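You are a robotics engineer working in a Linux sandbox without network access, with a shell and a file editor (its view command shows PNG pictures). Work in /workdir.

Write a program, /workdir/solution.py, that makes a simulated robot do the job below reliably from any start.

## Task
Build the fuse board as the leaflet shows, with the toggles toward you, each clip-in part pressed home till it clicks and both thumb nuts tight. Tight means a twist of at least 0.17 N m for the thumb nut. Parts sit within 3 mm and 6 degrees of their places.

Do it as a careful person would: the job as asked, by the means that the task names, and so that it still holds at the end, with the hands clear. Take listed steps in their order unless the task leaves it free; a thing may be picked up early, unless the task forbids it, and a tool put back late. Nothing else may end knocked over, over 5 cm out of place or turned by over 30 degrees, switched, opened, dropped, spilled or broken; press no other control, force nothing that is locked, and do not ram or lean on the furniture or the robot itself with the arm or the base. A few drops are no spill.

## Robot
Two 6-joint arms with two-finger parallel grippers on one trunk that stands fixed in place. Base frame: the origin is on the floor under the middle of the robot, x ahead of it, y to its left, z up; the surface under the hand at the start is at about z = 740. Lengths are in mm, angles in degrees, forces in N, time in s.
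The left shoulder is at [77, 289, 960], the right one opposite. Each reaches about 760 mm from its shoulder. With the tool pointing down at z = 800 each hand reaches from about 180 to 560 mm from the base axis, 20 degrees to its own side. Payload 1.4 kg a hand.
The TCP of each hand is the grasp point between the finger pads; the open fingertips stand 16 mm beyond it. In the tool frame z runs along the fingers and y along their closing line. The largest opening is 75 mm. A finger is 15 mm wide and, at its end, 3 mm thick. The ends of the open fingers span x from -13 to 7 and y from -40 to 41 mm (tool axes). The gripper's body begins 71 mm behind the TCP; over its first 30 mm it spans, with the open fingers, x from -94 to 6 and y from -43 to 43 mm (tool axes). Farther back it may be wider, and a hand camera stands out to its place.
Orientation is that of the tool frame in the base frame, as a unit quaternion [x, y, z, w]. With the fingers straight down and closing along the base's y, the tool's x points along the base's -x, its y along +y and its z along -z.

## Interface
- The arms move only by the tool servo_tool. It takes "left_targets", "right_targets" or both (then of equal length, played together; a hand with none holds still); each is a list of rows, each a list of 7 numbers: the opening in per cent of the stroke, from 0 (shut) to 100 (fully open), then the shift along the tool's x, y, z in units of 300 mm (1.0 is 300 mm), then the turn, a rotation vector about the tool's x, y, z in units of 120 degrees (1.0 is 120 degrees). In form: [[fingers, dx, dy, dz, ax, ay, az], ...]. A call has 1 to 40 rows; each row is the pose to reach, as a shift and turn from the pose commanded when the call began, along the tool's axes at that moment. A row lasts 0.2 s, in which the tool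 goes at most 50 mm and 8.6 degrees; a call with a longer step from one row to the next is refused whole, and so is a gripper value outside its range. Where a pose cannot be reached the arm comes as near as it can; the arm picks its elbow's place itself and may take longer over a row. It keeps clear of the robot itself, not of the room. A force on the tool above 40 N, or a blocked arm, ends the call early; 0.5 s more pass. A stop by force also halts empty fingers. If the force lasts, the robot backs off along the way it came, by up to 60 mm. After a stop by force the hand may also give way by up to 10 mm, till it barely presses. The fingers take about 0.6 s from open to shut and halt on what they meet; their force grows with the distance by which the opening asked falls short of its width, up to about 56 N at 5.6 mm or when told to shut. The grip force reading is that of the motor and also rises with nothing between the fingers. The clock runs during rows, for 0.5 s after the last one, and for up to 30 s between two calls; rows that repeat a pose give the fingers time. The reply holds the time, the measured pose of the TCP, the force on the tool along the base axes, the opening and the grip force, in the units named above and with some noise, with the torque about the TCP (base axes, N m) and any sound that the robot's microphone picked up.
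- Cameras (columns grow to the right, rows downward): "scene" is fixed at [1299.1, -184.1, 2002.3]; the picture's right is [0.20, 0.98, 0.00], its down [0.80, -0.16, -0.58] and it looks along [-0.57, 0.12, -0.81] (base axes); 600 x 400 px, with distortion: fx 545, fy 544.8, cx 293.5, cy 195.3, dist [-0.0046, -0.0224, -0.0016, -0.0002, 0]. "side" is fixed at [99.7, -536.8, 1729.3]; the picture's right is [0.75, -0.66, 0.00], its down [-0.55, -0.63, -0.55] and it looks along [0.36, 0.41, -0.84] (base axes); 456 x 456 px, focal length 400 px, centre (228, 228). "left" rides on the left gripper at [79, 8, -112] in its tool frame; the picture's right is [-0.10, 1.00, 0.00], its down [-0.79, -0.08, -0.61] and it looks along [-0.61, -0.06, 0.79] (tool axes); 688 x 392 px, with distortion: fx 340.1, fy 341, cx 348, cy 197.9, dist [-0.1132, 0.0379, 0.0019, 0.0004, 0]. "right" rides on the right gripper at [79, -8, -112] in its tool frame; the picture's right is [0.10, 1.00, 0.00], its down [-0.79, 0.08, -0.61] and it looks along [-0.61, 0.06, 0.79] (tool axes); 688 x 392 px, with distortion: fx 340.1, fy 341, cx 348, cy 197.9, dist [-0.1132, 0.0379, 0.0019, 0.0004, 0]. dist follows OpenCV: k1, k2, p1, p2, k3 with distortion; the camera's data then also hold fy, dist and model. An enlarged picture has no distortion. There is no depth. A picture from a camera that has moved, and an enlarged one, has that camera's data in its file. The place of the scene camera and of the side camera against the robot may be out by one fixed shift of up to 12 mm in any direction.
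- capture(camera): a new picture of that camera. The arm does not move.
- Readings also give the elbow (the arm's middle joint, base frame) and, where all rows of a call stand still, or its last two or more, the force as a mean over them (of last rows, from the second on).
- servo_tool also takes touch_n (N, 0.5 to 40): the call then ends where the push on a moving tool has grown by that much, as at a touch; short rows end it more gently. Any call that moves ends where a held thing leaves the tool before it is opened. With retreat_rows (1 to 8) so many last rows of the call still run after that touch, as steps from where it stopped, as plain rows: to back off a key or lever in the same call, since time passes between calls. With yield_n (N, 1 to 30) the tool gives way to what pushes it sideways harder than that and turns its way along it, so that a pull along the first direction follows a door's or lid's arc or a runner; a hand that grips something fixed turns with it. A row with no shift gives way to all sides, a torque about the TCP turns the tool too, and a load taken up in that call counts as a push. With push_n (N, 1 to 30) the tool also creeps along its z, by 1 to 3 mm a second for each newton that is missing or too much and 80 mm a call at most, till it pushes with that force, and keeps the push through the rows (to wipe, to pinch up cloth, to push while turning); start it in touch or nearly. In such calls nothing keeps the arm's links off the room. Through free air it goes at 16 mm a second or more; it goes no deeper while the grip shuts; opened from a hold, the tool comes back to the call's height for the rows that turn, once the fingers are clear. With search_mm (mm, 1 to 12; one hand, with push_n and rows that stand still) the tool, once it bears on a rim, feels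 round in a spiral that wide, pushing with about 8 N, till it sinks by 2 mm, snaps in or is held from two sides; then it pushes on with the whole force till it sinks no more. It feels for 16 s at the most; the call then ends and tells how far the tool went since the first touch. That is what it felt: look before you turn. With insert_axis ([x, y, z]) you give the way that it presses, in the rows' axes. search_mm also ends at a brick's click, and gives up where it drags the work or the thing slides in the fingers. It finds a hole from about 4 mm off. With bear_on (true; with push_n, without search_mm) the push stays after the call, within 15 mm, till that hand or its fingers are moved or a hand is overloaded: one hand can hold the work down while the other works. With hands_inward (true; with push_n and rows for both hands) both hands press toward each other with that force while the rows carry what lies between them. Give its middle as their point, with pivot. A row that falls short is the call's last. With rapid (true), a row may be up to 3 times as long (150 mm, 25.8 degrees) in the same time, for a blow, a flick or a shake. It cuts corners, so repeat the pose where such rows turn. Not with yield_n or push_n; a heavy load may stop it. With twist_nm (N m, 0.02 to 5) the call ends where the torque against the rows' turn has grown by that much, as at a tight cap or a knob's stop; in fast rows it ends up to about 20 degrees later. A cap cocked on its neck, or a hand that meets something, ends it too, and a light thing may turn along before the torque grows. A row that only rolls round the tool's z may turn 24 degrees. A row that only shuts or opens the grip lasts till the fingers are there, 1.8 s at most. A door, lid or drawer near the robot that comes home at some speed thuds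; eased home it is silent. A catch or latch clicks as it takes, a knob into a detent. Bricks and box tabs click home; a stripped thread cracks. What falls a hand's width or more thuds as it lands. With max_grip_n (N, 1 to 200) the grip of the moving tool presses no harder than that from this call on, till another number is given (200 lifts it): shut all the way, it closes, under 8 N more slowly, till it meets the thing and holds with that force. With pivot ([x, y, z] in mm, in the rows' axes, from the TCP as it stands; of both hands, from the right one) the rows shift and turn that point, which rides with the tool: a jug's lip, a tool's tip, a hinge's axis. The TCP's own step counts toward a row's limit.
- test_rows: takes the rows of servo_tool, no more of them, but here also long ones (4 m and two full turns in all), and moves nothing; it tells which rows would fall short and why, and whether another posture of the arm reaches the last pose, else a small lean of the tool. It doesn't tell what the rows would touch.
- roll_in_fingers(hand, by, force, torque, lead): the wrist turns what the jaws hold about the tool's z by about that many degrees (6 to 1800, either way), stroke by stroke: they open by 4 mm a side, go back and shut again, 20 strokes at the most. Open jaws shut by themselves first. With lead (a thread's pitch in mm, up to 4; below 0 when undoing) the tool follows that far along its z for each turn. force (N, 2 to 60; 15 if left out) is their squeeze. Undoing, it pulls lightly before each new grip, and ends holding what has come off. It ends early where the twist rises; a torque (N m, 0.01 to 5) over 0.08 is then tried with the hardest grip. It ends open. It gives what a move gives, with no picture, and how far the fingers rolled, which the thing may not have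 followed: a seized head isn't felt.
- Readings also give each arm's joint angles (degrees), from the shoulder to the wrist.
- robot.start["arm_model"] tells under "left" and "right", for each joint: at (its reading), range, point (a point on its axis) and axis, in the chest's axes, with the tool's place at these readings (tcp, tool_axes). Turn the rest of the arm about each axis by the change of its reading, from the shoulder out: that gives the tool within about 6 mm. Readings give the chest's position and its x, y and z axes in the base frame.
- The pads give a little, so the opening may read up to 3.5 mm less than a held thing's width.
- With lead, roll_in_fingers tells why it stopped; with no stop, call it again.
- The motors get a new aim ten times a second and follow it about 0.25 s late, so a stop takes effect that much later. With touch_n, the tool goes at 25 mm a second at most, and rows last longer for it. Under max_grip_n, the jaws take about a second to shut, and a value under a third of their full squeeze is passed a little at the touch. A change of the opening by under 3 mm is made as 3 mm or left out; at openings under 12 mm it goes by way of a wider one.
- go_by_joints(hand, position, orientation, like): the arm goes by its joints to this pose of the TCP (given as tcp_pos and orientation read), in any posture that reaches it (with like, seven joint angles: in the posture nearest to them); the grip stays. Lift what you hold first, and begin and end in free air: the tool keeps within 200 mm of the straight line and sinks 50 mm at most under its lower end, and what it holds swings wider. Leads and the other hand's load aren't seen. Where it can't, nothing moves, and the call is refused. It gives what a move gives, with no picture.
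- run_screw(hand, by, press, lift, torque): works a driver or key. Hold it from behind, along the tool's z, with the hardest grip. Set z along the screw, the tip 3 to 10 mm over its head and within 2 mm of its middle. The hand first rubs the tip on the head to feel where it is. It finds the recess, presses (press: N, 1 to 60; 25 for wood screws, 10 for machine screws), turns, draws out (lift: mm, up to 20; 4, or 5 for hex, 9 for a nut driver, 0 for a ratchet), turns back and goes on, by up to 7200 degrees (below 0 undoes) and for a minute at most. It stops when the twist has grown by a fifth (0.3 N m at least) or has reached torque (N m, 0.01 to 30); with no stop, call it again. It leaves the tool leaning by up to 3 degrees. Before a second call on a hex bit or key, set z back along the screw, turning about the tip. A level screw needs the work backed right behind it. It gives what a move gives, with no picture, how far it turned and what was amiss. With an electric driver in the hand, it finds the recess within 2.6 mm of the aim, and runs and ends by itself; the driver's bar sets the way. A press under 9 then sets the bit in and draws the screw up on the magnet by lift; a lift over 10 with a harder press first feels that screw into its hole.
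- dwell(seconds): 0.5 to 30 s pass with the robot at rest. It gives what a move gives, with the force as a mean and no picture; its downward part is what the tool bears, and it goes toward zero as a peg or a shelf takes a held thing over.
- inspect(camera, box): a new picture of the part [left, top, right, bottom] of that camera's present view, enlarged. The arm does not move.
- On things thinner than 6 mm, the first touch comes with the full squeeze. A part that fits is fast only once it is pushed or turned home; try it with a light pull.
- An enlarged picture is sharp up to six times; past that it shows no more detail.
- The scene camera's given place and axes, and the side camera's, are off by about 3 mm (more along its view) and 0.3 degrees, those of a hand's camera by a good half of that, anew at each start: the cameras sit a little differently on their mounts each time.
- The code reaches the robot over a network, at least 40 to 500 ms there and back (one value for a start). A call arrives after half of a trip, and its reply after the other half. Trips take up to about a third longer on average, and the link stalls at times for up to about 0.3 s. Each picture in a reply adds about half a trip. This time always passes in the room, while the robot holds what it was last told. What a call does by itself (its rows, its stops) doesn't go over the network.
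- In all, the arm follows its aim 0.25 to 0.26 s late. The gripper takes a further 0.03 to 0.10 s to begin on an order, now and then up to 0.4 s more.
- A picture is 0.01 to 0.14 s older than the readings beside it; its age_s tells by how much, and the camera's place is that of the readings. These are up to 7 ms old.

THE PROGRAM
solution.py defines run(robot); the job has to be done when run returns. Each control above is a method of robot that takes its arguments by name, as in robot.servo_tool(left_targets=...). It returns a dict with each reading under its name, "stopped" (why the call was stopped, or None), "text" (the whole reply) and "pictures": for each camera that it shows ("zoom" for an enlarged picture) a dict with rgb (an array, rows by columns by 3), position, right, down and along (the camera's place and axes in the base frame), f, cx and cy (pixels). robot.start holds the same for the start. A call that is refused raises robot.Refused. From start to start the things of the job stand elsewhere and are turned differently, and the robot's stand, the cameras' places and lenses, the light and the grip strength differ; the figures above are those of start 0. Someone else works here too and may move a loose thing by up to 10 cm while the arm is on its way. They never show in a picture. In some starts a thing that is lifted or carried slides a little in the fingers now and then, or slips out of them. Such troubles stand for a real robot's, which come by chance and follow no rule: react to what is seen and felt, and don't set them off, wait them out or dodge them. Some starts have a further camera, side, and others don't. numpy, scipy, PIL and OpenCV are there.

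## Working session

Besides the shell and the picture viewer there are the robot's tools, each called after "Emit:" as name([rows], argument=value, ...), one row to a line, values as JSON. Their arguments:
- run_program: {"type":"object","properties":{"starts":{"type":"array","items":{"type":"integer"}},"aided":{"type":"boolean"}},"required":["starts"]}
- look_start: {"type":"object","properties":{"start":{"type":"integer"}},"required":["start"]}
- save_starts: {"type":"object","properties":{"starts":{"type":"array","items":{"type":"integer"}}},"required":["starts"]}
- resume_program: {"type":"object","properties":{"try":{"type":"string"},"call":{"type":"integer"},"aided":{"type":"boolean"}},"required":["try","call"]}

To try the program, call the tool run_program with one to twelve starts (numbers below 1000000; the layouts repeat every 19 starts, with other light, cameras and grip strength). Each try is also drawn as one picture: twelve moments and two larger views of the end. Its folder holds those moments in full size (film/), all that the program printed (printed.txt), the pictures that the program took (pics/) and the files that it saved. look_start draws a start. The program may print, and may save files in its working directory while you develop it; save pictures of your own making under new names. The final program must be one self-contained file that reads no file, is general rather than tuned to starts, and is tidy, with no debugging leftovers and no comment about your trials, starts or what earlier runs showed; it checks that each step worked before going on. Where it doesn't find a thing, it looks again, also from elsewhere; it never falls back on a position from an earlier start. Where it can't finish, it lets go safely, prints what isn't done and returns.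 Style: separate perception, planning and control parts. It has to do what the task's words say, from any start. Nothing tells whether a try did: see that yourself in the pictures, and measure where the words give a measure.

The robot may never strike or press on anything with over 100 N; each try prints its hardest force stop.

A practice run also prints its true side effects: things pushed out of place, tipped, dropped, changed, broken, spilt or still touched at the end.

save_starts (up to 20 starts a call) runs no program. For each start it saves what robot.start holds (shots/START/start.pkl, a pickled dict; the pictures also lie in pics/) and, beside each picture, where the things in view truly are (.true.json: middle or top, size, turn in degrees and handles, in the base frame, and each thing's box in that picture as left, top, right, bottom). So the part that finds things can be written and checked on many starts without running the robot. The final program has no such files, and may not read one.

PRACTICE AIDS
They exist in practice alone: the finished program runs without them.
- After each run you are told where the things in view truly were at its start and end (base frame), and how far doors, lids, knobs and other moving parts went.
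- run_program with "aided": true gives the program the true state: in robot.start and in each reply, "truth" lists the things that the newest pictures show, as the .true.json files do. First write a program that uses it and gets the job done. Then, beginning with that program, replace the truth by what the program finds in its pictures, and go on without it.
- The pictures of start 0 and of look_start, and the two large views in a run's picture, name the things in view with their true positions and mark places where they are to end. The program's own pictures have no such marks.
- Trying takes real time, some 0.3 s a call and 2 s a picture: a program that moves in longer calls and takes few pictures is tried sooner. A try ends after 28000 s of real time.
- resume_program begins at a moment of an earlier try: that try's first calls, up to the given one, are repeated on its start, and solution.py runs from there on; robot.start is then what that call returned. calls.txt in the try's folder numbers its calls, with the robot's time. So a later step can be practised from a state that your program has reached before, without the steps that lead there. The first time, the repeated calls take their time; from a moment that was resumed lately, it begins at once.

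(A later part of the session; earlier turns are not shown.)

```bash
cd /workdir; ls -la . src dev; wc -l src/*.py; cat src/10_geometry.py
```

```text
.:
total 44
drwxr-xr-x  8 agent agent 4096 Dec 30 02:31 .
drwxr-xr-x 22 root  root  4096 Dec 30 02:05 ..
drwxr-xr-x  2 agent agent 4096 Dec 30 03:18 dev
drwxr-xr-x  2 agent agent 4096 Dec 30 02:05 pics
drwxr-xr-x 13 agent agent 4096 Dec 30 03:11 runs
drwxr-xr-x 21 agent agent 4096 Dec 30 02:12 shots
-rw-r--r--  1 agent agent 4834 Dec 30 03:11 solution.py
drwxr-xr-x  2 agent agent 4096 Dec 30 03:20 src
drwxr-xr-x  3 agent agent 4096 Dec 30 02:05 start0

dev:
total 11840
drwxr-xr-x 2 agent agent    4096 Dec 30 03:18 .
drwxr-xr-x 8 agent agent    4096 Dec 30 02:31 ..
-rw-r--r-- 1 agent agent  820272 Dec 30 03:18 a.png
-rw-r--r-- 1 agent agent    1257 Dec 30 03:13 ana10.py
-rw-r--r-- 1 agent agent   62960 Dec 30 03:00 ana6.pkl
-rw-r--r-- 1 agent agent    1541 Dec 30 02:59 ana6.py
-rw-r--r-- 1 agent agent    2305 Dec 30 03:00 ana6b.py
-rw-r--r-- 1 agent agent    2259 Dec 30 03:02 ana6c.py
-rw-r--r-- 1 agent agent     942 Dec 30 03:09 ana8.py
-rw-r--r-- 1 agent agent    1827 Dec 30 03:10 ana9.py
-rw-r--r-- 1 agent agent 3421344 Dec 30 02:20 b.png
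-rw-r--r-- 1 agent agent    1895 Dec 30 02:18 base.py
-rw-r--r-- 1 agent agent    6884 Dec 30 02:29 board.pkl
-rw-r--r-- 1 agent agent  833838 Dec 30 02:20 c.png
-rw-r--r-- 1 agent agent    1848 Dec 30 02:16 exp1.py
-rw-r--r-- 1 agent agent    2017 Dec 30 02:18 exp2.py
-rw-r--r-- 1 agent agent    1875 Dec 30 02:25 exp3.py
-rw-r--r-- 1 agent agent    1459 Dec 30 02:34 exp4.py
-rw-r--r-- 1 agent agent    1314 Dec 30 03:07 exp5.py
-rw-r--r-- 1 agent agent     878 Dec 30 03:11 exp6.py
-rw-r--r-- 1 agent agent    1253 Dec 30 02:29 fitboard.py
-rw-r--r-- 1 agent agent    1403 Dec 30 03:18 fitfix.py
-rw-r--r-- 1 agent agent    1297 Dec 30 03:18 fitnut.py
-rw-r--r-- 1 agent agent    2688 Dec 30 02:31 fitparts.py
-rw-r--r-- 1 agent agent     920 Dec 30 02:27 fric.py
-rw-r--r-- 1 agent agent    1321 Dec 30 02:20 hand.py
-rw-r--r-- 1 agent agent    2061 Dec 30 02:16 kin.py
-rw-r--r-- 1 agent agent     751 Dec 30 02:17 mont.py
-rw-r--r-- 1 agent agent    4899 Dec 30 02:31 params.py
-rw-r--r-- 1 agent agent     946 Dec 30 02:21 rect.py
-rw-r--r-- 1 agent agent 2185602 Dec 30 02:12 scenes0.png
-rw-r--r-- 1 agent agent 2203926 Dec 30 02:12 scenes1.png
-rw-r--r-- 1 agent agent 2061744 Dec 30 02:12 scenes2.png
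-rw-r--r-- 1 agent agent  394076 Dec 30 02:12 scenes3.png
-rw-r--r-- 1 agent agent    3703 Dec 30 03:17 tools.py

src:
total 60
drwxr-xr-x 2 agent agent  4096 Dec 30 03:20 .
drwxr-xr-x 8 agent agent  4096 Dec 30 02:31 ..
-rw-r--r-- 1 agent agent  8110 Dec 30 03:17 10_geometry.py
-rw-r--r-- 1 agent agent 14234 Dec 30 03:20 20_models.py
-rw-r--r-- 1 agent agent 10969 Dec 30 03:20 30_vision.py
-rw-r--r-- 1 agent agent  2528 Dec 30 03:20 40_calibration.py
-rw-r--r-- 1 agent agent  9909 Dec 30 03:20 70_control.py
  191 src/10_geometry.py
  284 src/20_models.py
  202 src/30_vision.py
   48 src/40_calibration.py
  195 src/70_control.py
  920 total
import functools
import itertools
from dataclasses import dataclass, field

import cv2
import numpy as np
from scipy.spatial.transform import Rotation

# ======================================================================================
# Geometry. Lengths are in mm, angles in degrees, poses are 4 x 4 matrices.
# ======================================================================================

X, Y, Z = np.eye(3)


def turn_about(axis, angle):
    """Rotation about the axis with this index; an array of angles gives an array of rotations."""
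    angle = np.radians(angle)
    i, j = (axis + 1) % 3, (axis + 2) % 3
    result = np.zeros(np.shape(angle) + (3, 3))
    result[..., axis, axis] = 1
    result[..., i, i] = result[..., j, j] = np.cos(angle)
    result[..., j, i], result[..., i, j] = np.sin(angle), -np.sin(angle)
    return result


rot_x, rot_y, rot_z = (functools.partial(turn_about, axis) for axis in range(3))


def rotation(vector):
    return cv2.Rodrigues(np.radians(np.asarray(vector, float)))[0]


def rotation_vector(matrix):
    return Rotation.from_matrix(matrix).as_rotvec(degrees=True)


def pose(turn=np.eye(3), place=(0, 0, 0)):
    result = np.zeros(np.broadcast_shapes(np.shape(turn)[:-2], np.shape(place)[:-1]) + (4, 4))
    result[..., :3, :3], result[..., :3, 3], result[..., 3, 3] = turn, place, 1
    return result


def shift(*offset):
    return pose(place=np.ravel(offset))


def inverse(frame):
    back = np.swapaxes(frame[..., :3, :3], -1, -2)
    return pose(back, -(back @ frame[..., :3, 3:])[..., 0])


def apply(frame, points):
    turned = np.asarray(points, float) @ np.swapaxes(frame[..., :3, :3], -1, -2)
    return turned + (frame[:3, 3] if frame.ndim == 2 else frame[..., None, :3, 3])


def twist(step):
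    """The small pose given by three shifts and a rotation vector."""
    return pose(rotation(step[3:]), step[:3])


def untwist(frame):
    return np.concatenate([frame[..., :3, 3], rotation_vector(frame[..., :3, :3])], -1)


def blend(first, second, share):
    return first @ twist(untwist(inverse(first) @ second) * share)


def norm(vectors):
    return np.linalg.norm(vectors, axis=-1)


def unit(vectors):
    return vectors / np.maximum(norm(vectors), 1e-9)[..., None]


def heading(vector):
    return np.degrees(np.arctan2(vector[1], vector[0]))


def angle_between(first, second):
    return np.degrees(np.arccos(np.clip(unit(first) @ unit(second), -1, 1)))


class Solid:
    """A convex body between two parallel outlines with equally many corners."""

    def __init__(self, paint, bottom, top):
        count = len(bottom)
        self.paint = paint
        self.corners = np.vstack([bottom, top]).astype(float)
        self.centre = self.corners.mean(0)
        ring, after = np.arange(count), (np.arange(count) + 1) % count
        a, b, c = (self.corners[np.r_[i]] for i in ((ring, 0, count), (after, 1, count + 1), (ring + count, 2, count + 2)))
        normals = unit(np.cross(b - a, c - a))
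        normals *= np.sign(np.sum(normals * (a - self.centre), 1))[:, None]
        self.planes = np.c_[normals, -np.sum(normals * a, 1)]
        self.ends = np.c_[np.r_[ring, ring + count, after], np.r_[after, after + count, after + count]]
        self.sides = normals[np.c_[np.r_[ring, ring, ring], np.r_[0 * ring + count, 0 * ring + count + 1, after]]]

    def moved(self, frame):
        return Solid(self.paint, *np.split(apply(frame, self.corners), 2))

    def skin(self, spacing):
        """Points spread over the surface."""
        def between(first, second):
            return np.linspace(first, second, int(np.ceil(norm(second - first).max() / spacing)) + 1)

        rings = np.stack(np.split(self.corners, 2), 1)
        bottom, top = np.vstack([between(a, b)[:-1] for a, b in zip(rings, np.roll(rings, -1, 0))]).swapaxes(0, 1)
        sheets = between(bottom, top), between(bottom, bottom.mean(0)), between(top, top.mean(0))
        points = np.vstack([sheet.reshape(-1, 3) for sheet in sheets])
        return points[np.unique(np.round(points / spacing / .7), axis=0, return_index=True)[1]]


def prism(paint, outline, axis, low, high):
    """An outline in the other two axes, drawn out along one axis."""
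    return Solid(paint, *(np.insert(np.array(outline, float), axis, end, axis=1) for end in (low, high)))


def box(paint, x, y, z):
    """A box; each extent is a pair of limits or half of a centred length."""
    (x0, x1), (y0, y1), (z0, z1) = ((-e, e) if np.isscalar(e) else e for e in (x, y, z))
    return prism(paint, [(x0, y0), (x1, y0), (x1, y1), (x0, y1)], 2, z0, z1)


def disc(paint, x, y, radius, z, facets=20, top_radius=None):
    angles = np.arange(facets) * 2 * np.pi / facets
    return Solid(paint, *(np.c_[x + r * np.cos(angles), y + r * np.sin(angles), np.full(facets, height)]
                          for r, height in zip((radius, top_radius or radius), z)))


def collar(paint, x, y, profile, facets=14):
    """The solids made by sweeping a profile of radii and heights round an upright axis."""
    rims = [[(x + r * np.cos(a), y + r * np.sin(a), z) for r, z in profile] for a in np.linspace(0, 2 * np.pi, facets + 1)]
    return [Solid(paint, first, second) for first, second in zip(rims, rims[1:])]


def walls(paint, x, y, half_x, half_y, thickness, z):
    """The four walls of a rectangular frame."""
    return [wall for s in (-1, 1) for wall in (
        box(paint, (x - half_x, x + half_x), (y + s * half_y, y + s * (half_y - thickness)), z),
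        box(paint, (x + s * half_x, x + s * (half_x - thickness)), (y - half_y, y + half_y), z))]


class Shape:
    """A rigid thing made of painted convex solids."""

    def __init__(self, solids):
        self.solids = solids
        self.paints = np.array([s.paint for s in solids])
        self.centres = np.array([s.centre for s in solids])
        self.radii = np.array([norm(s.corners - s.centre).max() for s in solids])
        self.planes = np.tile([0, 0, 0, -1e6], (len(solids), max(len(s.planes) for s in solids), 1))
        for index, solid in enumerate(solids):
            self.planes[index, :len(solid.planes)] = solid.planes
        self.corners = np.vstack([s.corners for s in solids])
        starts = np.cumsum([0] + [len(s.corners) for s in solids])
        self.ends = np.vstack([s.ends + start for s, start in zip(solids, starts)])
        self.sides = np.vstack([s.sides for s in solids])
        self.low, self.high = self.corners.min(0), self.corners.max(0)
        self.middle = (self.low + self.high) / 2
        self.radius = norm(self.corners - self.middle).max()

    def skin(self, spacing):
        return np.vstack([solid.skin(spacing) for solid in self.solids])

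    def gaps(self, points, limit):
        """How far points lie outside, up to a limit; below zero inside."""
        result = np.full(len(points), float(limit))
        near = np.nonzero(np.all((points > self.low - limit) & (points < self.high + limit), 1))[0]
        close = np.c_[points[near], np.ones(len(near))].T
        result[near] = functools.reduce(np.minimum, ((solid.planes @ close).max(0) for solid in self.solids), limit)
        return result

    def trace(self, eye, rays):
        """Distance, paint and surface normal where unit rays from the eye first hit."""
        distance, paint, normal = np.full(len(rays), np.inf), np.zeros(len(rays), int), np.zeros((len(rays), 3))
        offsets = self.centres - eye
        ray, solid = np.nonzero(norm(offsets) ** 2 - (rays @ offsets.T) ** 2 < self.radii ** 2)
        slope = np.einsum('nkc,nc->nk', self.planes[solid, :, :3], rays[ray]) + 1e-12
        reach = -(self.planes @ np.r_[eye, 1])[solid] / slope
        entries = np.where(slope < 0, reach, -np.inf)
        entry, face = entries.max(1), entries.argmax(1)
        hits = np.nonzero((entry < np.where(slope > 0, reach, np.inf).min(1)) & (entry > 0))[0]
        hits = hits[np.argsort(-entry[hits])]
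        distance[ray[hits]], paint[ray[hits]] = entry[hits], self.paints[solid[hits]]
        normal[ray[hits]] = self.planes[solid[hits], face[hits], :3]
        return distance, paint, normal
```

```bash
cd /workdir; cat src/20_models.py
```

```text
# ======================================================================================
# Models: the robot's arms and hands
# ======================================================================================

TABLE = 740
SIDES = {'left': 1, 'right': -1}
JOINT_LIMITS = np.array([[-148, 173], [-88, 118], [24, 175], [-88, 88], [2, 178], [-118, 118]], float)
JOINT_AXES = (2, 1, 1, 1, 0, 2)
JOINT_STIFFNESS = np.array([80, 80, 80, 10, 10, 10]) * 1000 * np.pi / 180       # N mm per degree
LINKS = ((20, 0, 0), (0, 0, 264), (-60, 0, 245), (0, 0, 74), (0, 0, 35.3), (44, 0, 131))
STROKE = 75
FINGERTIP = 16
FINGER_SECTIONS = ((16, -6.5, 3), (0, -20, 5.5), (-20, -37, 10), (-40, -57, 18), (-54, -94, 24), (-62, -94, 25))
CAMERA_PLACE = np.array([79, 0, -112])

(WOOD, WHITE, DARK, STEEL, BRASS, SLATE, GREY, CLEAR, RED, BLUE, GREEN, ORANGE, PURPLE, YELLOW) = range(14)
PALETTE = np.array([(1.1, .92, .7), (1.45, 1.5, 1.55), (.25, .25, .27), (.9, .92, .98), (1.05, .7, .2),
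                    (.45, .48, .55), (.9, .93, 1), (.95, 1, 1.05), (1.2, .2, .2), (.2, .45, 1.15),
                    (.2, .75, .35), (1.55, .7, .15), (.65, .35, 1), (1.5, 1.2, .15)], np.float32)


def joint_signs(side):
    return np.array([-side, 1, 1, 1, -side, -side])


def arm_frames(side, joints):
    """The frames of the six joints and of the tool, for one posture or an array of them."""
    angles = (np.asarray(joints) - [0, 0, 0, 0, 90, 0]) * joint_signs(side)
    frames = [pose(rot_z(angles[..., 0]), (60, 300 * side, 960))]
    for index in range(1, 6):
        frames.append(frames[-1] @ pose(turn_about(JOINT_AXES[index], angles[..., index]), LINKS[index - 1]))
    return np.stack(frames + [frames[-1] @ shift(LINKS[5])], -3)


def tool_pose(side, joints):
    return arm_frames(side, joints)[..., 6, :, :]


def solve_joints(side, tools):
    """The elbow-up postures for tool poses; not a number where they are too far away."""
    turn = tools[..., :3, :3]
    wrist = tools[..., :3, 3] - turn @ np.add(LINKS[4], LINKS[5]) - [60, 300 * side, 960]
    azimuth = np.degrees(np.arctan2(wrist[..., 1], wrist[..., 0]))
    local = rot_z(-azimuth) @ turn
    swing = np.degrees(np.arcsin(np.clip(-local[..., 1, 2], -1, 1)))
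    pitch = np.arctan2(local[..., 0, 2], local[..., 2, 2]) % (2 * np.pi)
    roll = np.degrees(np.arctan2(local[..., 1, 0], local[..., 1, 1]))
    out = norm(wrist[..., :2]) - LINKS[0][0] - LINKS[3][2] * np.sin(pitch)
    up = wrist[..., 2] - LINKS[3][2] * np.cos(pitch)
    upper, lower = norm(LINKS[1]), norm(LINKS[2])
    cosine = (out ** 2 + up ** 2 - upper ** 2 - lower ** 2) / (2 * upper * lower)
    bend = np.arccos(np.where(np.abs(cosine) <= 1, cosine, np.nan))
    shoulder = np.degrees(np.arctan2(out, up) - np.arctan2(lower * np.sin(bend), upper + lower * np.cos(bend)))
    elbow = np.degrees(bend + np.arctan2(-LINKS[2][0], LINKS[2][2]))
    return np.stack([-side * azimuth, shoulder, elbow, np.degrees(pitch) - shoulder - elbow,
                     90 - side * swing, -side * roll], -1)


def jacobian(side, joints, point):
    """Shift of a point that rides with the tool, and the tool's turn, per degree of each joint."""
    frames = arm_frames(side, joints)[:6]
    axes = frames[range(6), :3, JOINT_AXES] * joint_signs(side)[:, None]
    return np.c_[np.radians(np.cross(axes, point - frames[:, :3, 3])), axes].T


def pointing_down(yaw=0, lean=0, swing=0):
    """A tool orientation whose camera looks toward the yaw, with the fingers leaning that way and sideways."""
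    return rot_z(yaw) @ rot_y(180 - np.asarray(lean)) @ rot_x(swing)


def finger_solids(side, opening, grow=0):
    rings = [[(x, side * (opening / 2 + y), z + grow) for x, y in (
        (back - grow, -grow), (6 + grow, -grow), (6 + grow, thickness + grow), (back - grow, thickness + grow))]
        for z, back, thickness in FINGER_SECTIONS]
    return [Solid(DARK, first, second) for first, second in zip(rings, rings[1:])]


PALM = [box(DARK, (-94, 8), 46, (-92, -62)), disc(DARK, -44, 0, 31, (-190, -92), 8),
        box(DARK, (-20, 76), 20, (-128, -116))]
CAMERA_BODY = box(DARK, (70, 98), 21, (-133, -104))


@functools.cache
def hand_shape(opening):
    return Shape(finger_solids(1, opening) + finger_solids(-1, opening) + PALM + [CAMERA_BODY])


@functools.cache
def hand_in_view(opening):
    """What of its own hand a camera sees, slightly enlarged."""
    return Shape(finger_solids(1, opening, 1) + finger_solids(-1, opening, 1) + PALM[:1])


def hand_skin():
    """Points on the shut hand, the side to which each opens, and the extra room that each needs."""
    finger = np.vstack([s.skin(spacing) for s, spacing in zip(finger_solids(1, 0), (6, 9, 14, 20, 28))])
    body = Shape(PALM + [CAMERA_BODY]).skin(28)
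    points = np.vstack([finger, finger * [1, -1, 1], body])
    sides = np.repeat([1, -1, 0], [len(finger), len(finger), len(body)])
    return points, sides, np.clip(-points[:, 2] * .08, 0, 7)


HAND_POINTS, HAND_SIDES, HAND_ROOM = hand_skin()


def hand_points(tools, openings):
    local = HAND_POINTS + np.multiply.outer(np.multiply.outer(openings, HAND_SIDES / 2), Y)
    return apply(tools, local)


LINK_SHAPES = [(index, Shape([solid])) for index, solid in (
    (0, box(DARK, (-50, 60), 50, (-70, 45))), (1, box(DARK, 40, 42, (-35, 300))),
    (2, box(DARK, (-95, 30), 40, (-30, 100))), (2, box(DARK, (-95, -25), 38, (100, 275))),
    (3, box(DARK, 38, 45, (-35, 45))), (3, box(DARK, (-100, 38), 34, (42, 106))))]
LINK_POINTS = [(index, shape.skin(40)) for index, shape in LINK_SHAPES[1:]]
TRUNK = Shape([box(DARK, (-200, 172), 455, (700, 890)), box(DARK, (-100, 60), 50, (890, 1700))])


# ======================================================================================
# Models: the board and its parts. The board's x runs to the robot's right and its y away
# from the robot; a part's origin is the middle of its underside as it sits on the board.
# ======================================================================================

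STUDS = ((-112, -64), (112, 64))
GROMMET_HOLES = ((-60, 68), (0, 68), (60, 68))
SOCKETS = {BLUE: (-46, -72), GREEN: (50, -72)}
PLATE, RAIL_SEAT, HOOD_TOP, STUD_TOP = 17, 18.55, 67, 76.5


def board_shape():
    solids = [box(WOOD, 152, 108, (0, 12)), box(WHITE, 135, 94.8, (12, PLATE)), box(STEEL, 108.3, 17.5, (22.25, 24.55))]
    solids += walls(WHITE, 0, 0, 131, 91, 2, (PLATE, 22.7))
    solids += [box(WHITE, (s * 101.3, s * 108.8), 16, (PLATE, 30.5)) for s in (-1, 1)]
    solids += [disc(STEEL, s * 143.1, t * 99.1, 4.5, (12, 12.6), 12) for s in (-1, 1) for t in (-1, 1)]
    for paint, place in SOCKETS.items():
        solids += walls(paint, *place, 43.55, 10.5, 2.8, (PLATE, 20.75))
    for place in STUDS:
        solids += [disc(WHITE, *place, 8.1, (PLATE, 62.3)), disc(WHITE, *place, 8.1, (62.3, 63.7), top_radius=6.8),
                   disc(STEEL, *place, 2.9, (62.3, STUD_TOP), 12)]
    for place in GROMMET_HOLES:
        solids += collar(WHITE, *place, [(10.7, PLATE), (14.9, PLATE), (14.9, 22.75), (11.9, 22.75), (10.7, 20.8)])
        solids += [disc(DARK, *place, 11, (PLATE, PLATE + .1))]
    return Shape(solids)


BOARD = board_shape()
BOARD_HULL = Shape([box(WOOD, 152, 108, (0, 12)), box(WHITE, 135, 95, (12, 21)), box(STEEL, 108, 17.5, (20, 24.5)),
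                    box(WHITE, 75, (53, 83), (20, 22.8)), *walls(WHITE, 0, 0, 131, 91, 2, (20, 22.7))]
                   + [box(WHITE, (s * 101.3, s * 108.8), 16, (20, 30.5)) for s in (-1, 1)]
                   + [disc(WHITE, *place, 8.7, (20, STUD_TOP), 8) for place in STUDS])


def leaflet_shape():
    """The leaflet on its stand; the origin is the middle of its lower edge."""
    sheet = box(WHITE, 210, (0, 4), (0, 299)).moved(pose(rot_x(-25)))
    return Shape([sheet, box(GREY, 210, (0, 172), (0, 3))])


LEAFLET = leaflet_shape()
LEAFLET_HULL = Shape([prism(WHITE, [(-6, 0), (122, 278), (135, 278), (178, 0)], 0, -216, 216)])


def rail_feet(paint, half_width, half_length, taper):
    def outline(side, half, inner, z):
        return [(-half, side * inner, z), (half, side * inner, z), (half, side * half_length, z), (-half, side * half_length, z)]

    levels = ((half_width - taper, 20.2, 0), (half_width - .6 * taper, 17.8, 2.4), (half_width, 17.8, 6))
    return [Solid(paint, outline(side, *low), outline(side, *high)) for side in (-1, 1) for low, high in zip(levels, levels[1:])]


@dataclass(frozen=True)
class Faces:
    """Two parallel faces to grip: their centre, the way across, their distance and their half sizes."""
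    centre: tuple
    across: np.ndarray
    width: float
    along: np.ndarray
    half: tuple
    stations: tuple = (0,)


@dataclass(eq=False)
class Kind:
    """A sort of part: how it looks, what room it takes, how it can lie and where it can be held."""
    name: str
    shape: Shape
    hull: Shape
    faces: list
    rests: list
    twins: tuple = (0,)
    round: bool = False

    def __post_init__(self):
        self.skin = self.hull.skin(max(6, self.hull.radius / 8))
        self.rests = [self.resting(turn) for turn in self.rests]

    def resting(self, turn):
        """The pose with this turn whose lowest point is at zero, with its middle over the origin."""
        middle = turn @ self.shape.middle
        return pose(turn, (-middle[0], -middle[1], -(self.shape.corners @ turn[2]).min()))


UPRIGHT = np.eye(3)
ON_FLANK = [rot_y(90), rot_y(-90)]


def module(name, paint, poles):
    half = 8.9 * poles
    body = [box(WHITE, half, 42, (6, 43.7)), box(WHITE, half, 22.5, (43.7, 65.5))]
    solids = body + rail_feet(WHITE, half, 42, 1.5) + [
        box(paint, half - 1, (-20.5, -.8), (65.5, 65.7)),
        prism(paint, [(-17, 65.5), (-6.2, 65.5), (-14, 72.8), (-17.9, 71.3)], 0, 3 - half, half - 3)]
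    for side, x in itertools.product((-1, 1), (0,) if poles == 1 else (-9, 9)):
        solids += [disc(DARK, x, side * 33, 3.6, (43.7, 43.8), 14), disc(STEEL, x, side * 33, 2.7, (43.7, 43.9), 14),
                   box(DARK, (x - 4, x + 4), (side * 42, side * 42.1), (17.6, 27.9))]
    hull = [box(WHITE, half, (s * 17.8, s * 42), (0, 6)) for s in (-1, 1)] + body
    hull += [box(paint, half - 3, (-18, -6), (65.5, 73))]
    faces = [Faces((0, 0, 54.6), Y, 45, X, (half, 10.9), (0,) if poles == 1 else (-9, 0, 9)),
             Faces((0, 0, 48), X, 2 * half, Y, (22.5, 17.5)), Faces((0, 0, 27), X, 2 * half, Y, (42, 17), (-28, 0, 28))]
    return Kind(name, Shape(solids), Shape(hull), faces, [UPRIGHT, *ON_FLANK])


def end_stop():
    body = box(SLATE, 4.9, 24, (6, 36))
    hull = [body] + [box(SLATE, 4.9, (s * 17.8, s * 24), (0, 6)) for s in (-1, 1)]
    faces = [Faces((0, 0, 21), Y, 48, Z, (15, 4.9), (-5, 3, 9)), Faces((0, 0, 21), X, 9.8, Y, (24, 15), (-12, 0, 12)),
             Faces((0, 0, 21), Z, 30, Y, (16, 4.9), (-6, 0, 6))]
    return Kind('end stop', Shape([body] + rail_feet(SLATE, 4.9, 24, .3)), Shape(hull), faces, [UPRIGHT, ON_FLANK[0]], (0, 180))


def terminal_bar(name, paint):
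    hull = [box(paint, 40, 7, (0, 16)), box(BRASS, 34.7, 4.45, (16, 23.3))]
    holes = [box(DARK, (k * 9.4 - 1.9, k * 9.4 + 1.9), 4.55, (17.5, 21.4)) for k in range(-3, 4)]
    screws = [disc(STEEL, k * 9.4, 0, 2.5, (23.3, 24), 8) for k in range(-3, 4)]
    faces = [Faces((0, 0, 8), Y, 14, X, (40, 8), (-24, -12, 0, 12, 24)), Faces((0, 0, 12), Z, 24, X, (34, 6), (-26, -14, 0, 14, 26))]
    return Kind(name, Shape(hull + holes + screws), Shape(hull), faces, [UPRIGHT, rot_x(90)], (0, 180))


def round_faces(radius, low, high):
    return [Faces((0, 0, (low + high) / 2), rot_z(a) @ X, 2 * radius, rot_z(a) @ Y, (4, (high - low) / 2)) for a in range(0, 180, 15)]


def grommet():
    solids = [disc(DARK, 0, 0, r, z) for r, z in ((10, (0, 6)), (14, (6, 15.8)), (10.2, (15.8, 19)), (7, (19, 22)), (4, (22, 25)))]
    hull = [disc(DARK, 0, 0, r, z, 12) for r, z in ((10, (0, 6)), (14, (6, 16)), (9, (16, 25)))]
    return Kind('grommet', Shape(solids), Shape(hull), round_faces(14, 6, 16), [UPRIGHT], round=True)


def thumb_nut():
    solids = [disc(BRASS, 0, 0, 12.1, (0, 12)), disc(DARK, 0, 0, 3.25, (-.1, 12.1), 12)]
    return Kind('thumb nut', Shape(solids), Shape([disc(BRASS, 0, 0, 12, (0, 12), 12)]), round_faces(12, 0, 12), [UPRIGHT], round=True)


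def hood():
    top = (47.5, 50)
    handles = [box(GREY, 49.5, (s * 56.7, s * 69.4), (50, 64)) for s in (-1, 1)]
    solids = walls(WHITE, 0, 0, 135, 95, 2.5, (0, 50)) + handles + [disc(DARK, *place, 3.8, (50, 50.1), 14) for place in STUDS]
    solids += [plate for s in (-1, 1) for plate in (box(WHITE, 135, (s * 23, s * 95), top), box(WHITE, (s * 90.5, s * 135), 95, top))]
    faces = [Faces((0, s * 63.05, 57), Y, 12.7, X, (49.5, 7), (-36, -18, 0, 18, 36)) for s in (-1, 1)]
    return Kind('hood', Shape(solids), Shape([box(WHITE, 135, 95, (0, 50))] + handles), faces, [UPRIGHT], (0, 180))


def clear_cover():
    shape = Shape([box(CLEAR, 92.5, 25.7, (0, 28.5))])
    return Kind('clear cover', shape, shape, [Faces((0, 0, 14), Y, 51.4, X, (92, 14), (-30, 0, 30))], [UPRIGHT], (0, 180))


BLUE_BAR, GREEN_BAR = terminal_bar('blue terminal bar', BLUE), terminal_bar('green terminal bar', GREEN)
RED_SWITCH, BLUE_SWITCH = module('red main switch', RED, 2), module('blue safety switch', BLUE, 2)
GREEN_BREAKER, ORANGE_BREAKER, BLACK_BREAKER, PURPLE_BREAKER, YELLOW_BREAKER = (
    module(f'{name} breaker', paint, 1) for name, paint in
    (('green', GREEN), ('orange', ORANGE), ('black', DARK), ('purple', PURPLE), ('yellow', YELLOW)))
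END_STOP, GROMMET, NUT, HOOD, COVER = end_stop(), grommet(), thumb_nut(), hood(), clear_cover()

# The leaflet's steps in their order: each part and its seat on the board.
RAIL_ROW = ((END_STOP, -95), (RED_SWITCH, -72), (BLUE_SWITCH, -36), (GREEN_BREAKER, -9), (ORANGE_BREAKER, 9),
            (BLACK_BREAKER, 27), (BLACK_BREAKER, 45), (PURPLE_BREAKER, 63), (YELLOW_BREAKER, 81), (END_STOP, 95))
ASSEMBLY = ([(BLUE_BAR, shift(*SOCKETS[BLUE], PLATE)), (GREEN_BAR, shift(*SOCKETS[GREEN], PLATE))]
            + [(GROMMET, shift(*place, PLATE)) for place in GROMMET_HOLES]
            + [(kind, shift(x, 0, RAIL_SEAT)) for kind, x in RAIL_ROW]
            + [(HOOD, shift(0, 0, PLATE))] + [(NUT, shift(*place, HOOD_TOP)) for place in STUDS]
            + [(COVER, shift(0, 0, HOOD_TOP))])
```

```bash
cd /workdir; cat src/30_vision.py src/40_calibration.py
```

```text
# ======================================================================================
# Perception: pictures, and fitting a shape's edges to them
# ======================================================================================

EDGE_CONTRAST = .1


def opponent(rgb):
    """Brightness and two colour differences."""
    return rgb @ np.array([[1 / 3, 1.2, -.6], [1 / 3, -1.2, -.6], [1 / 3, 0, 1.2]], np.float32)


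class View:
    """A picture without distortion, with the pose of its camera and whatever blocks its sight."""

    def __init__(self, picture, frame=None, balance=None):
        rgb, self.f = picture['rgb'], picture['f']
        self.centre = np.array([picture['cx'], picture['cy']]) - .5
        self.valid = np.ones(rgb.shape[:2], np.uint8)
        if 'dist' in picture:
            margin = np.array(rgb.shape[1::-1]) // 24
            lens = np.array([[self.f, 0, self.centre[0]], [0, picture.get('fy', self.f), self.centre[1]], [0, 0, 1]])
            self.centre = self.centre + margin
            ideal = np.array([[self.f, 0, self.centre[0]], [0, self.f, self.centre[1]], [0, 0, 1]])
            size = tuple(int(n) for n in rgb.shape[1::-1] + 2 * margin)
            maps = cv2.initUndistortRectifyMap(lens, np.asarray(picture['dist']), None, ideal, size, cv2.CV_32FC1)
            rgb = cv2.remap(rgb, *maps, cv2.INTER_CUBIC, borderMode=cv2.BORDER_REPLICATE)
            self.valid = cv2.remap(self.valid, *maps, cv2.INTER_NEAREST)
        self.valid = cv2.erode(self.valid, np.ones((5, 5), np.uint8), borderValue=0)
        if frame is None:
            axes = np.c_[picture['right'], picture['down'], picture['along']]
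            frame = pose(Rotation.from_matrix(axes).as_matrix(), picture['position'])
        self.raw, self.frame = rgb, frame
        self.balance = np.full(3, .01) if balance is None else balance
        self.blockers = []
        self.slopes = {}

    def project(self, points):
        local = apply(inverse(self.frame), points)
        return local[..., :2] / np.maximum(local[..., 2:], 1) * self.f + self.centre

    def rays(self, pixels):
        flat = (np.asarray(pixels) - self.centre) / self.f
        return unit(np.concatenate([flat, np.ones_like(flat[..., :1])], -1) @ self.frame[:3, :3].T)

    def on_plane(self, pixels, height):
        rays = self.rays(pixels)
        return self.frame[:3, 3] + rays * (height - self.frame[2, 3]) / np.minimum(rays[..., 2:], -1e-3)

    def covers(self, pixels):
        return self.lookup(self.valid, pixels, cv2.INTER_NEAREST) > 0

    @staticmethod
    def lookup(image, pixels, method=cv2.INTER_LINEAR):
        pixels = np.asarray(pixels, np.float32)
        count = pixels.size // 2
        grid = np.resize(pixels, (count // 512 + 1, 512, 2))
        values = cv2.remap(image, grid, None, method).reshape(-1, *image.shape[2:])
        return values[:count].reshape(pixels.shape[:-1] + image.shape[2:])

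    def gradients(self, blur):
        if blur not in self.slopes:
            smooth = cv2.GaussianBlur(opponent((self.raw * self.balance).astype(np.float32)), (0, 0), blur)
            self.slopes[blur] = [cv2.Scharr(smooth, -1, *order, scale=np.hypot(blur, 1) * 2.5 / 32) for order in ((1, 0), (0, 1))]
        return self.slopes[blur]

    def trace(self, things, pixels):
        """Distance, paint, normal and index of the nearest of some placed shapes along each pixel's ray."""
        rays = self.rays(pixels)
        best = [np.full(len(rays), np.inf), np.zeros(len(rays), int), np.zeros((len(rays), 3)), np.full(len(rays), -1)]
        for index, (shape, frame) in enumerate(things):
            eye, local = apply(inverse(frame), self.frame[:3, 3]), rays @ frame[:3, :3]
            offset = shape.middle - eye
            near = np.nonzero(offset @ offset - (local @ offset) ** 2 < shape.radius ** 2)[0]
            if len(near):
                distance, paint, normal = shape.trace(eye, local[near])
                nearer = distance < best[0][near]
                for store, values in zip(best, (distance, paint, normal, np.full(len(near), index))):
                    store[near[nearer]] = values[nearer]
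        return best


class Outline:
    """Points on the edges of a placed shape that a view shows, and the contrast expected there."""

    def __init__(self, view, shape, frame, others=(), count=400, backdrop=WOOD):
        eye = apply(inverse(frame), view.frame[:3, 3])
        tails, heads = shape.corners[shape.ends[:, 0]], shape.corners[shape.ends[:, 1]]
        facing = np.einsum('nkc,nc->nk', shape.sides, eye - tails) > 0
        sharp = np.sum(shape.sides[:, 0] * shape.sides[:, 1], 1) < .88
        spans = view.project(apply(frame, heads)) - view.project(apply(frame, tails))
        lengths = np.minimum(norm(spans), 900) * ((facing.any(1) & sharp) | (facing[:, 0] != facing[:, 1]))
        total = np.cumsum(lengths)
        marks = np.arange(.5, total[-1], max(2, total[-1] / count / 2))
        edge = np.searchsorted(total, marks)
        share = 1 - (total[edge] - marks) / lengths[edge]
        points = tails[edge] + share[:, None] * (heads - tails)[edge]
        pixels = view.project(apply(frame, points))
        normals = unit(spans[edge]) @ [[0, 1], [-1, 0]]
        things = [(shape, frame), *others, *view.blockers]
        seen = view.trace(things, np.vstack([pixels, pixels - 1.2 * normals, pixels + 1.2 * normals]))
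        distance, paint, face, owner = (np.split(values, 3) for values in seen)
        depth = norm(points - eye)
        paints = [np.where(owner[k] < 0, backdrop, paint[k]) for k in (1, 2)]
        step = np.abs(np.minimum(distance[1], 1e4) - np.minimum(distance[2], 1e4)) > 4 + 12 * depth / view.f
        crease = (np.sum(face[1] * face[2], 1) < .88) | step
        hidden = distance[0] < depth - .3
        for k in (1, 2):
            hidden |= (owner[k] > 0) & (distance[k] < depth - 6)
        keep = ~hidden & view.covers(pixels) & ((paints[0] != paints[1]) | crease)
        self.view, self.edge, self.share = view, edge[keep], share[keep]
        self.points, self.pixels, self.normals = points[keep], pixels[keep], normals[keep]
        self.contrast = opponent(PALETTE[paints[1][keep]] - PALETTE[paints[0][keep]])
        self.weights = np.where(norm(self.contrast) > 0, 1, .5)

    def motion(self, frame, pivot):
        """How far each point moves across its edge, in pixels, per unit of a twist in the pivot's frame."""
        local = apply(inverse(self.view.frame) @ frame, self.points)
        across = np.c_[self.normals, -np.sum(self.normals * local[:, :2], 1) / local[:, 2]] * self.view.f / local[:, 2:]
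        across = across @ (inverse(self.view.frame) @ pivot)[:3, :3]
        return np.c_[across, np.radians(np.cross(apply(inverse(pivot) @ frame, self.points), across))]

    def responses(self, reach, blur):
        """How well the picture shows each edge at offsets from -reach to reach steps of one blur."""
        offsets = np.arange(-reach, reach + 1) * blur
        pixels = self.pixels[:, None] + offsets[:, None] * self.normals[:, None]
        gx, gy = (self.view.lookup(image, pixels) for image in self.view.gradients(blur))
        nx, ny = self.normals[:, 0, None, None], self.normals[:, 1, None, None]
        across, along = gx * nx + gy * ny, norm(gy * nx - gx * ny)
        size = norm(across)
        agreement = np.einsum('nkc,nc->nk', across, unit(self.contrast)) / (size + 1e-6)
        agreement[norm(self.contrast) == 0] = 1
        return size * np.clip(1 - (along / (size + 1e-6)) ** 2, 0, 1) * np.clip(.5 + agreement, 0, 1)

    def candidates(self, reach, blur):
        """Offsets in pixels and strengths of the picture's edges near each point."""
        response = self.responses(reach + 1, blur)
        before, here, after = response[:, :-2], response[:, 1:-1], response[:, 2:]
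        peak = (here > before) & (here >= after)
        fraction = np.where(peak, (before - after) / np.minimum(2 * (before + after - 2 * here), -1e-9), 0)
        return (np.arange(-reach, reach + 1) + fraction) * blur, peak * here ** 2 / (here ** 2 + EDGE_CONTRAST ** 2)


@dataclass
class Fit:
    """A fitted pose, the share of its edges that the picture shows, and how firmly they hold it."""
    frame: np.ndarray
    score: float
    information: np.ndarray
    points: int


def search_step(outline, motion, spread, blur):
    """The twist, within a spread, that best lays an outline on the picture's edges."""
    reach = 14
    response = outline.responses(reach, blur) ** 2
    response = response / (response + (1.5 * EDGE_CONTRAST) ** 2) * outline.weights[:, None]
    random = np.random.default_rng(0)
    steps = random.normal(size=(3000, 6)) * spread
    for shrink in .35 * .7 ** np.arange(5):
        columns = np.clip(np.round(steps @ motion.T / blur).astype(int) + reach, 0, 2 * reach)
        best = steps[np.argsort(-response[np.arange(len(motion)), columns].sum(1))[:30]]
        steps = np.vstack([best, np.repeat(best, 25, 0) + random.normal(size=(750, 6)) * spread * shrink])
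    return best[0]


def fit_pose(view, shape, frame, spread, others=(), pivot=None, count=400, backdrop=WOOD):
    """Lay a shape on a picture. The spread is the doubt about each shift and turn in the pivot's axes."""
    pivot = shift(apply(frame, shape.middle)) if pivot is None else pivot
    spread, step = np.array(spread, float), np.zeros(6)

    def traced():
        placed = pivot @ twist(step) @ inverse(pivot) @ frame
        outline = Outline(view, shape, placed, others, count, backdrop)
        return outline, outline.motion(placed, pivot @ shift(step[:3]))

    for doubt in (spread, .3 * spread, .1 * spread):
        outline, motion = traced()
        pixels = np.sqrt(np.mean((motion * doubt) ** 2) * 6) if len(motion) > 12 else 0
        if pixels < 2.5:
            break
        step += search_step(outline, motion, doubt, int(np.clip(pixels / 4.5 + 1, 2, 8)))
    for blur, reach in ((2, 4), (1, 5), (1, 3)):
        if len(motion) <= 12:
            return Fit(frame, 0, np.zeros((6, 6)), 0)
        offsets, strengths = outline.candidates(reach, blur)
        change = np.zeros(6)
        for width in np.geomspace(reach * blur / 2.5, blur * .8, 8):
            misses = offsets - (motion @ change)[:, None]
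            votes = strengths * np.exp(-.5 * (misses / width) ** 2)
            support = votes.sum(1)
            weights = outline.weights * support / (support + .15) * .3 / width ** 2
            information = (motion.T * weights) @ motion
            pull = motion.T @ (weights * (votes * misses).sum(1) / (support + 1e-9)) - (step + change) / spread ** 2
            change += np.linalg.solve(information + np.diag(spread ** -2), pull)
        step += change
        score, points = np.average(support, weights=outline.weights), len(motion)
        if reach > 3:
            outline, motion = traced()
    return Fit(pivot @ twist(step) @ inverse(pivot) @ frame, score, information, points)


# ======================================================================================
# Perception: where the arms and their cameras truly are
# ======================================================================================

GEAR_PLAY = np.array([.18, .06, .02, .02, .15, .07])


class Calibration:
    """Joint offsets, gear play and camera mounts of both arms, and the board's pose, from views of the board."""

    ARM_SPREAD = np.r_[1.2, 1.2, 1.2, 2.5, 1.5, 3, [.06] * 6, 1.3, 1.3, 1.3, .15, .15, .15]
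    SPREAD = np.r_[ARM_SPREAD, ARM_SPREAD, 8, 8, 1, .1, .1, .5]
    SIGHTING_SPREAD = np.array([.45, .45, .55, .14, .14, .08])

    def __init__(self, board, mounts):
        self.first_board, self.mounts = board, mounts
        self.values = np.zeros(len(self.SPREAD))
        self.sightings = []

    def part(self, side, values=None):
        """Joint offsets, gear play and camera mount of one arm."""
        values = (self.values if values is None else values)[(0 if side > 0 else 18):]
        return values[:6], GEAR_PLAY + values[6:12], self.mounts[side] @ twist(values[12:18])

    @property
    def board(self):
        return self.first_board @ twist(self.values[-6:])

    def add(self, side, motors, slack, camera, fit):
        doubt = np.diag(self.SIGHTING_SPREAD ** 2) + 4 * np.linalg.inv(fit.information + 1e-4 * np.eye(6))
        self.sightings.append((side, motors, slack, inverse(camera) @ fit.frame, np.linalg.inv(np.linalg.cholesky(doubt))))
        for _ in range(3):
            misses = self.misses(self.values)
            weights = np.repeat(1 / (1 + np.sum(misses ** 2, 1) / 30), 6) if len(self.sightings) > 6 else 1
            slopes = np.array([(self.misses(self.values + nudge) - misses).ravel() for nudge in np.diag(self.SPREAD * .01)]) * 100
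            pull = (slopes * weights) @ misses.ravel() + self.values / self.SPREAD
            self.values -= np.linalg.solve((slopes * weights) @ slopes.T + np.eye(len(pull)), pull) * self.SPREAD

    def misses(self, values):
        board, result = inverse(self.first_board @ twist(values[-6:])), []
        for side in {sighting[0] for sighting in self.sightings}:
            _, motors, slack, seen, scale = map(np.array, zip(*(s for s in self.sightings if s[0] == side)))
            offsets, play, mount = self.part(side, values)
            miss = untwist(board @ tool_pose(side, motors + offsets - play * slack) @ mount @ seen)
            result.append((scale @ miss[..., None])[..., 0])
        return np.vstack(result)
```

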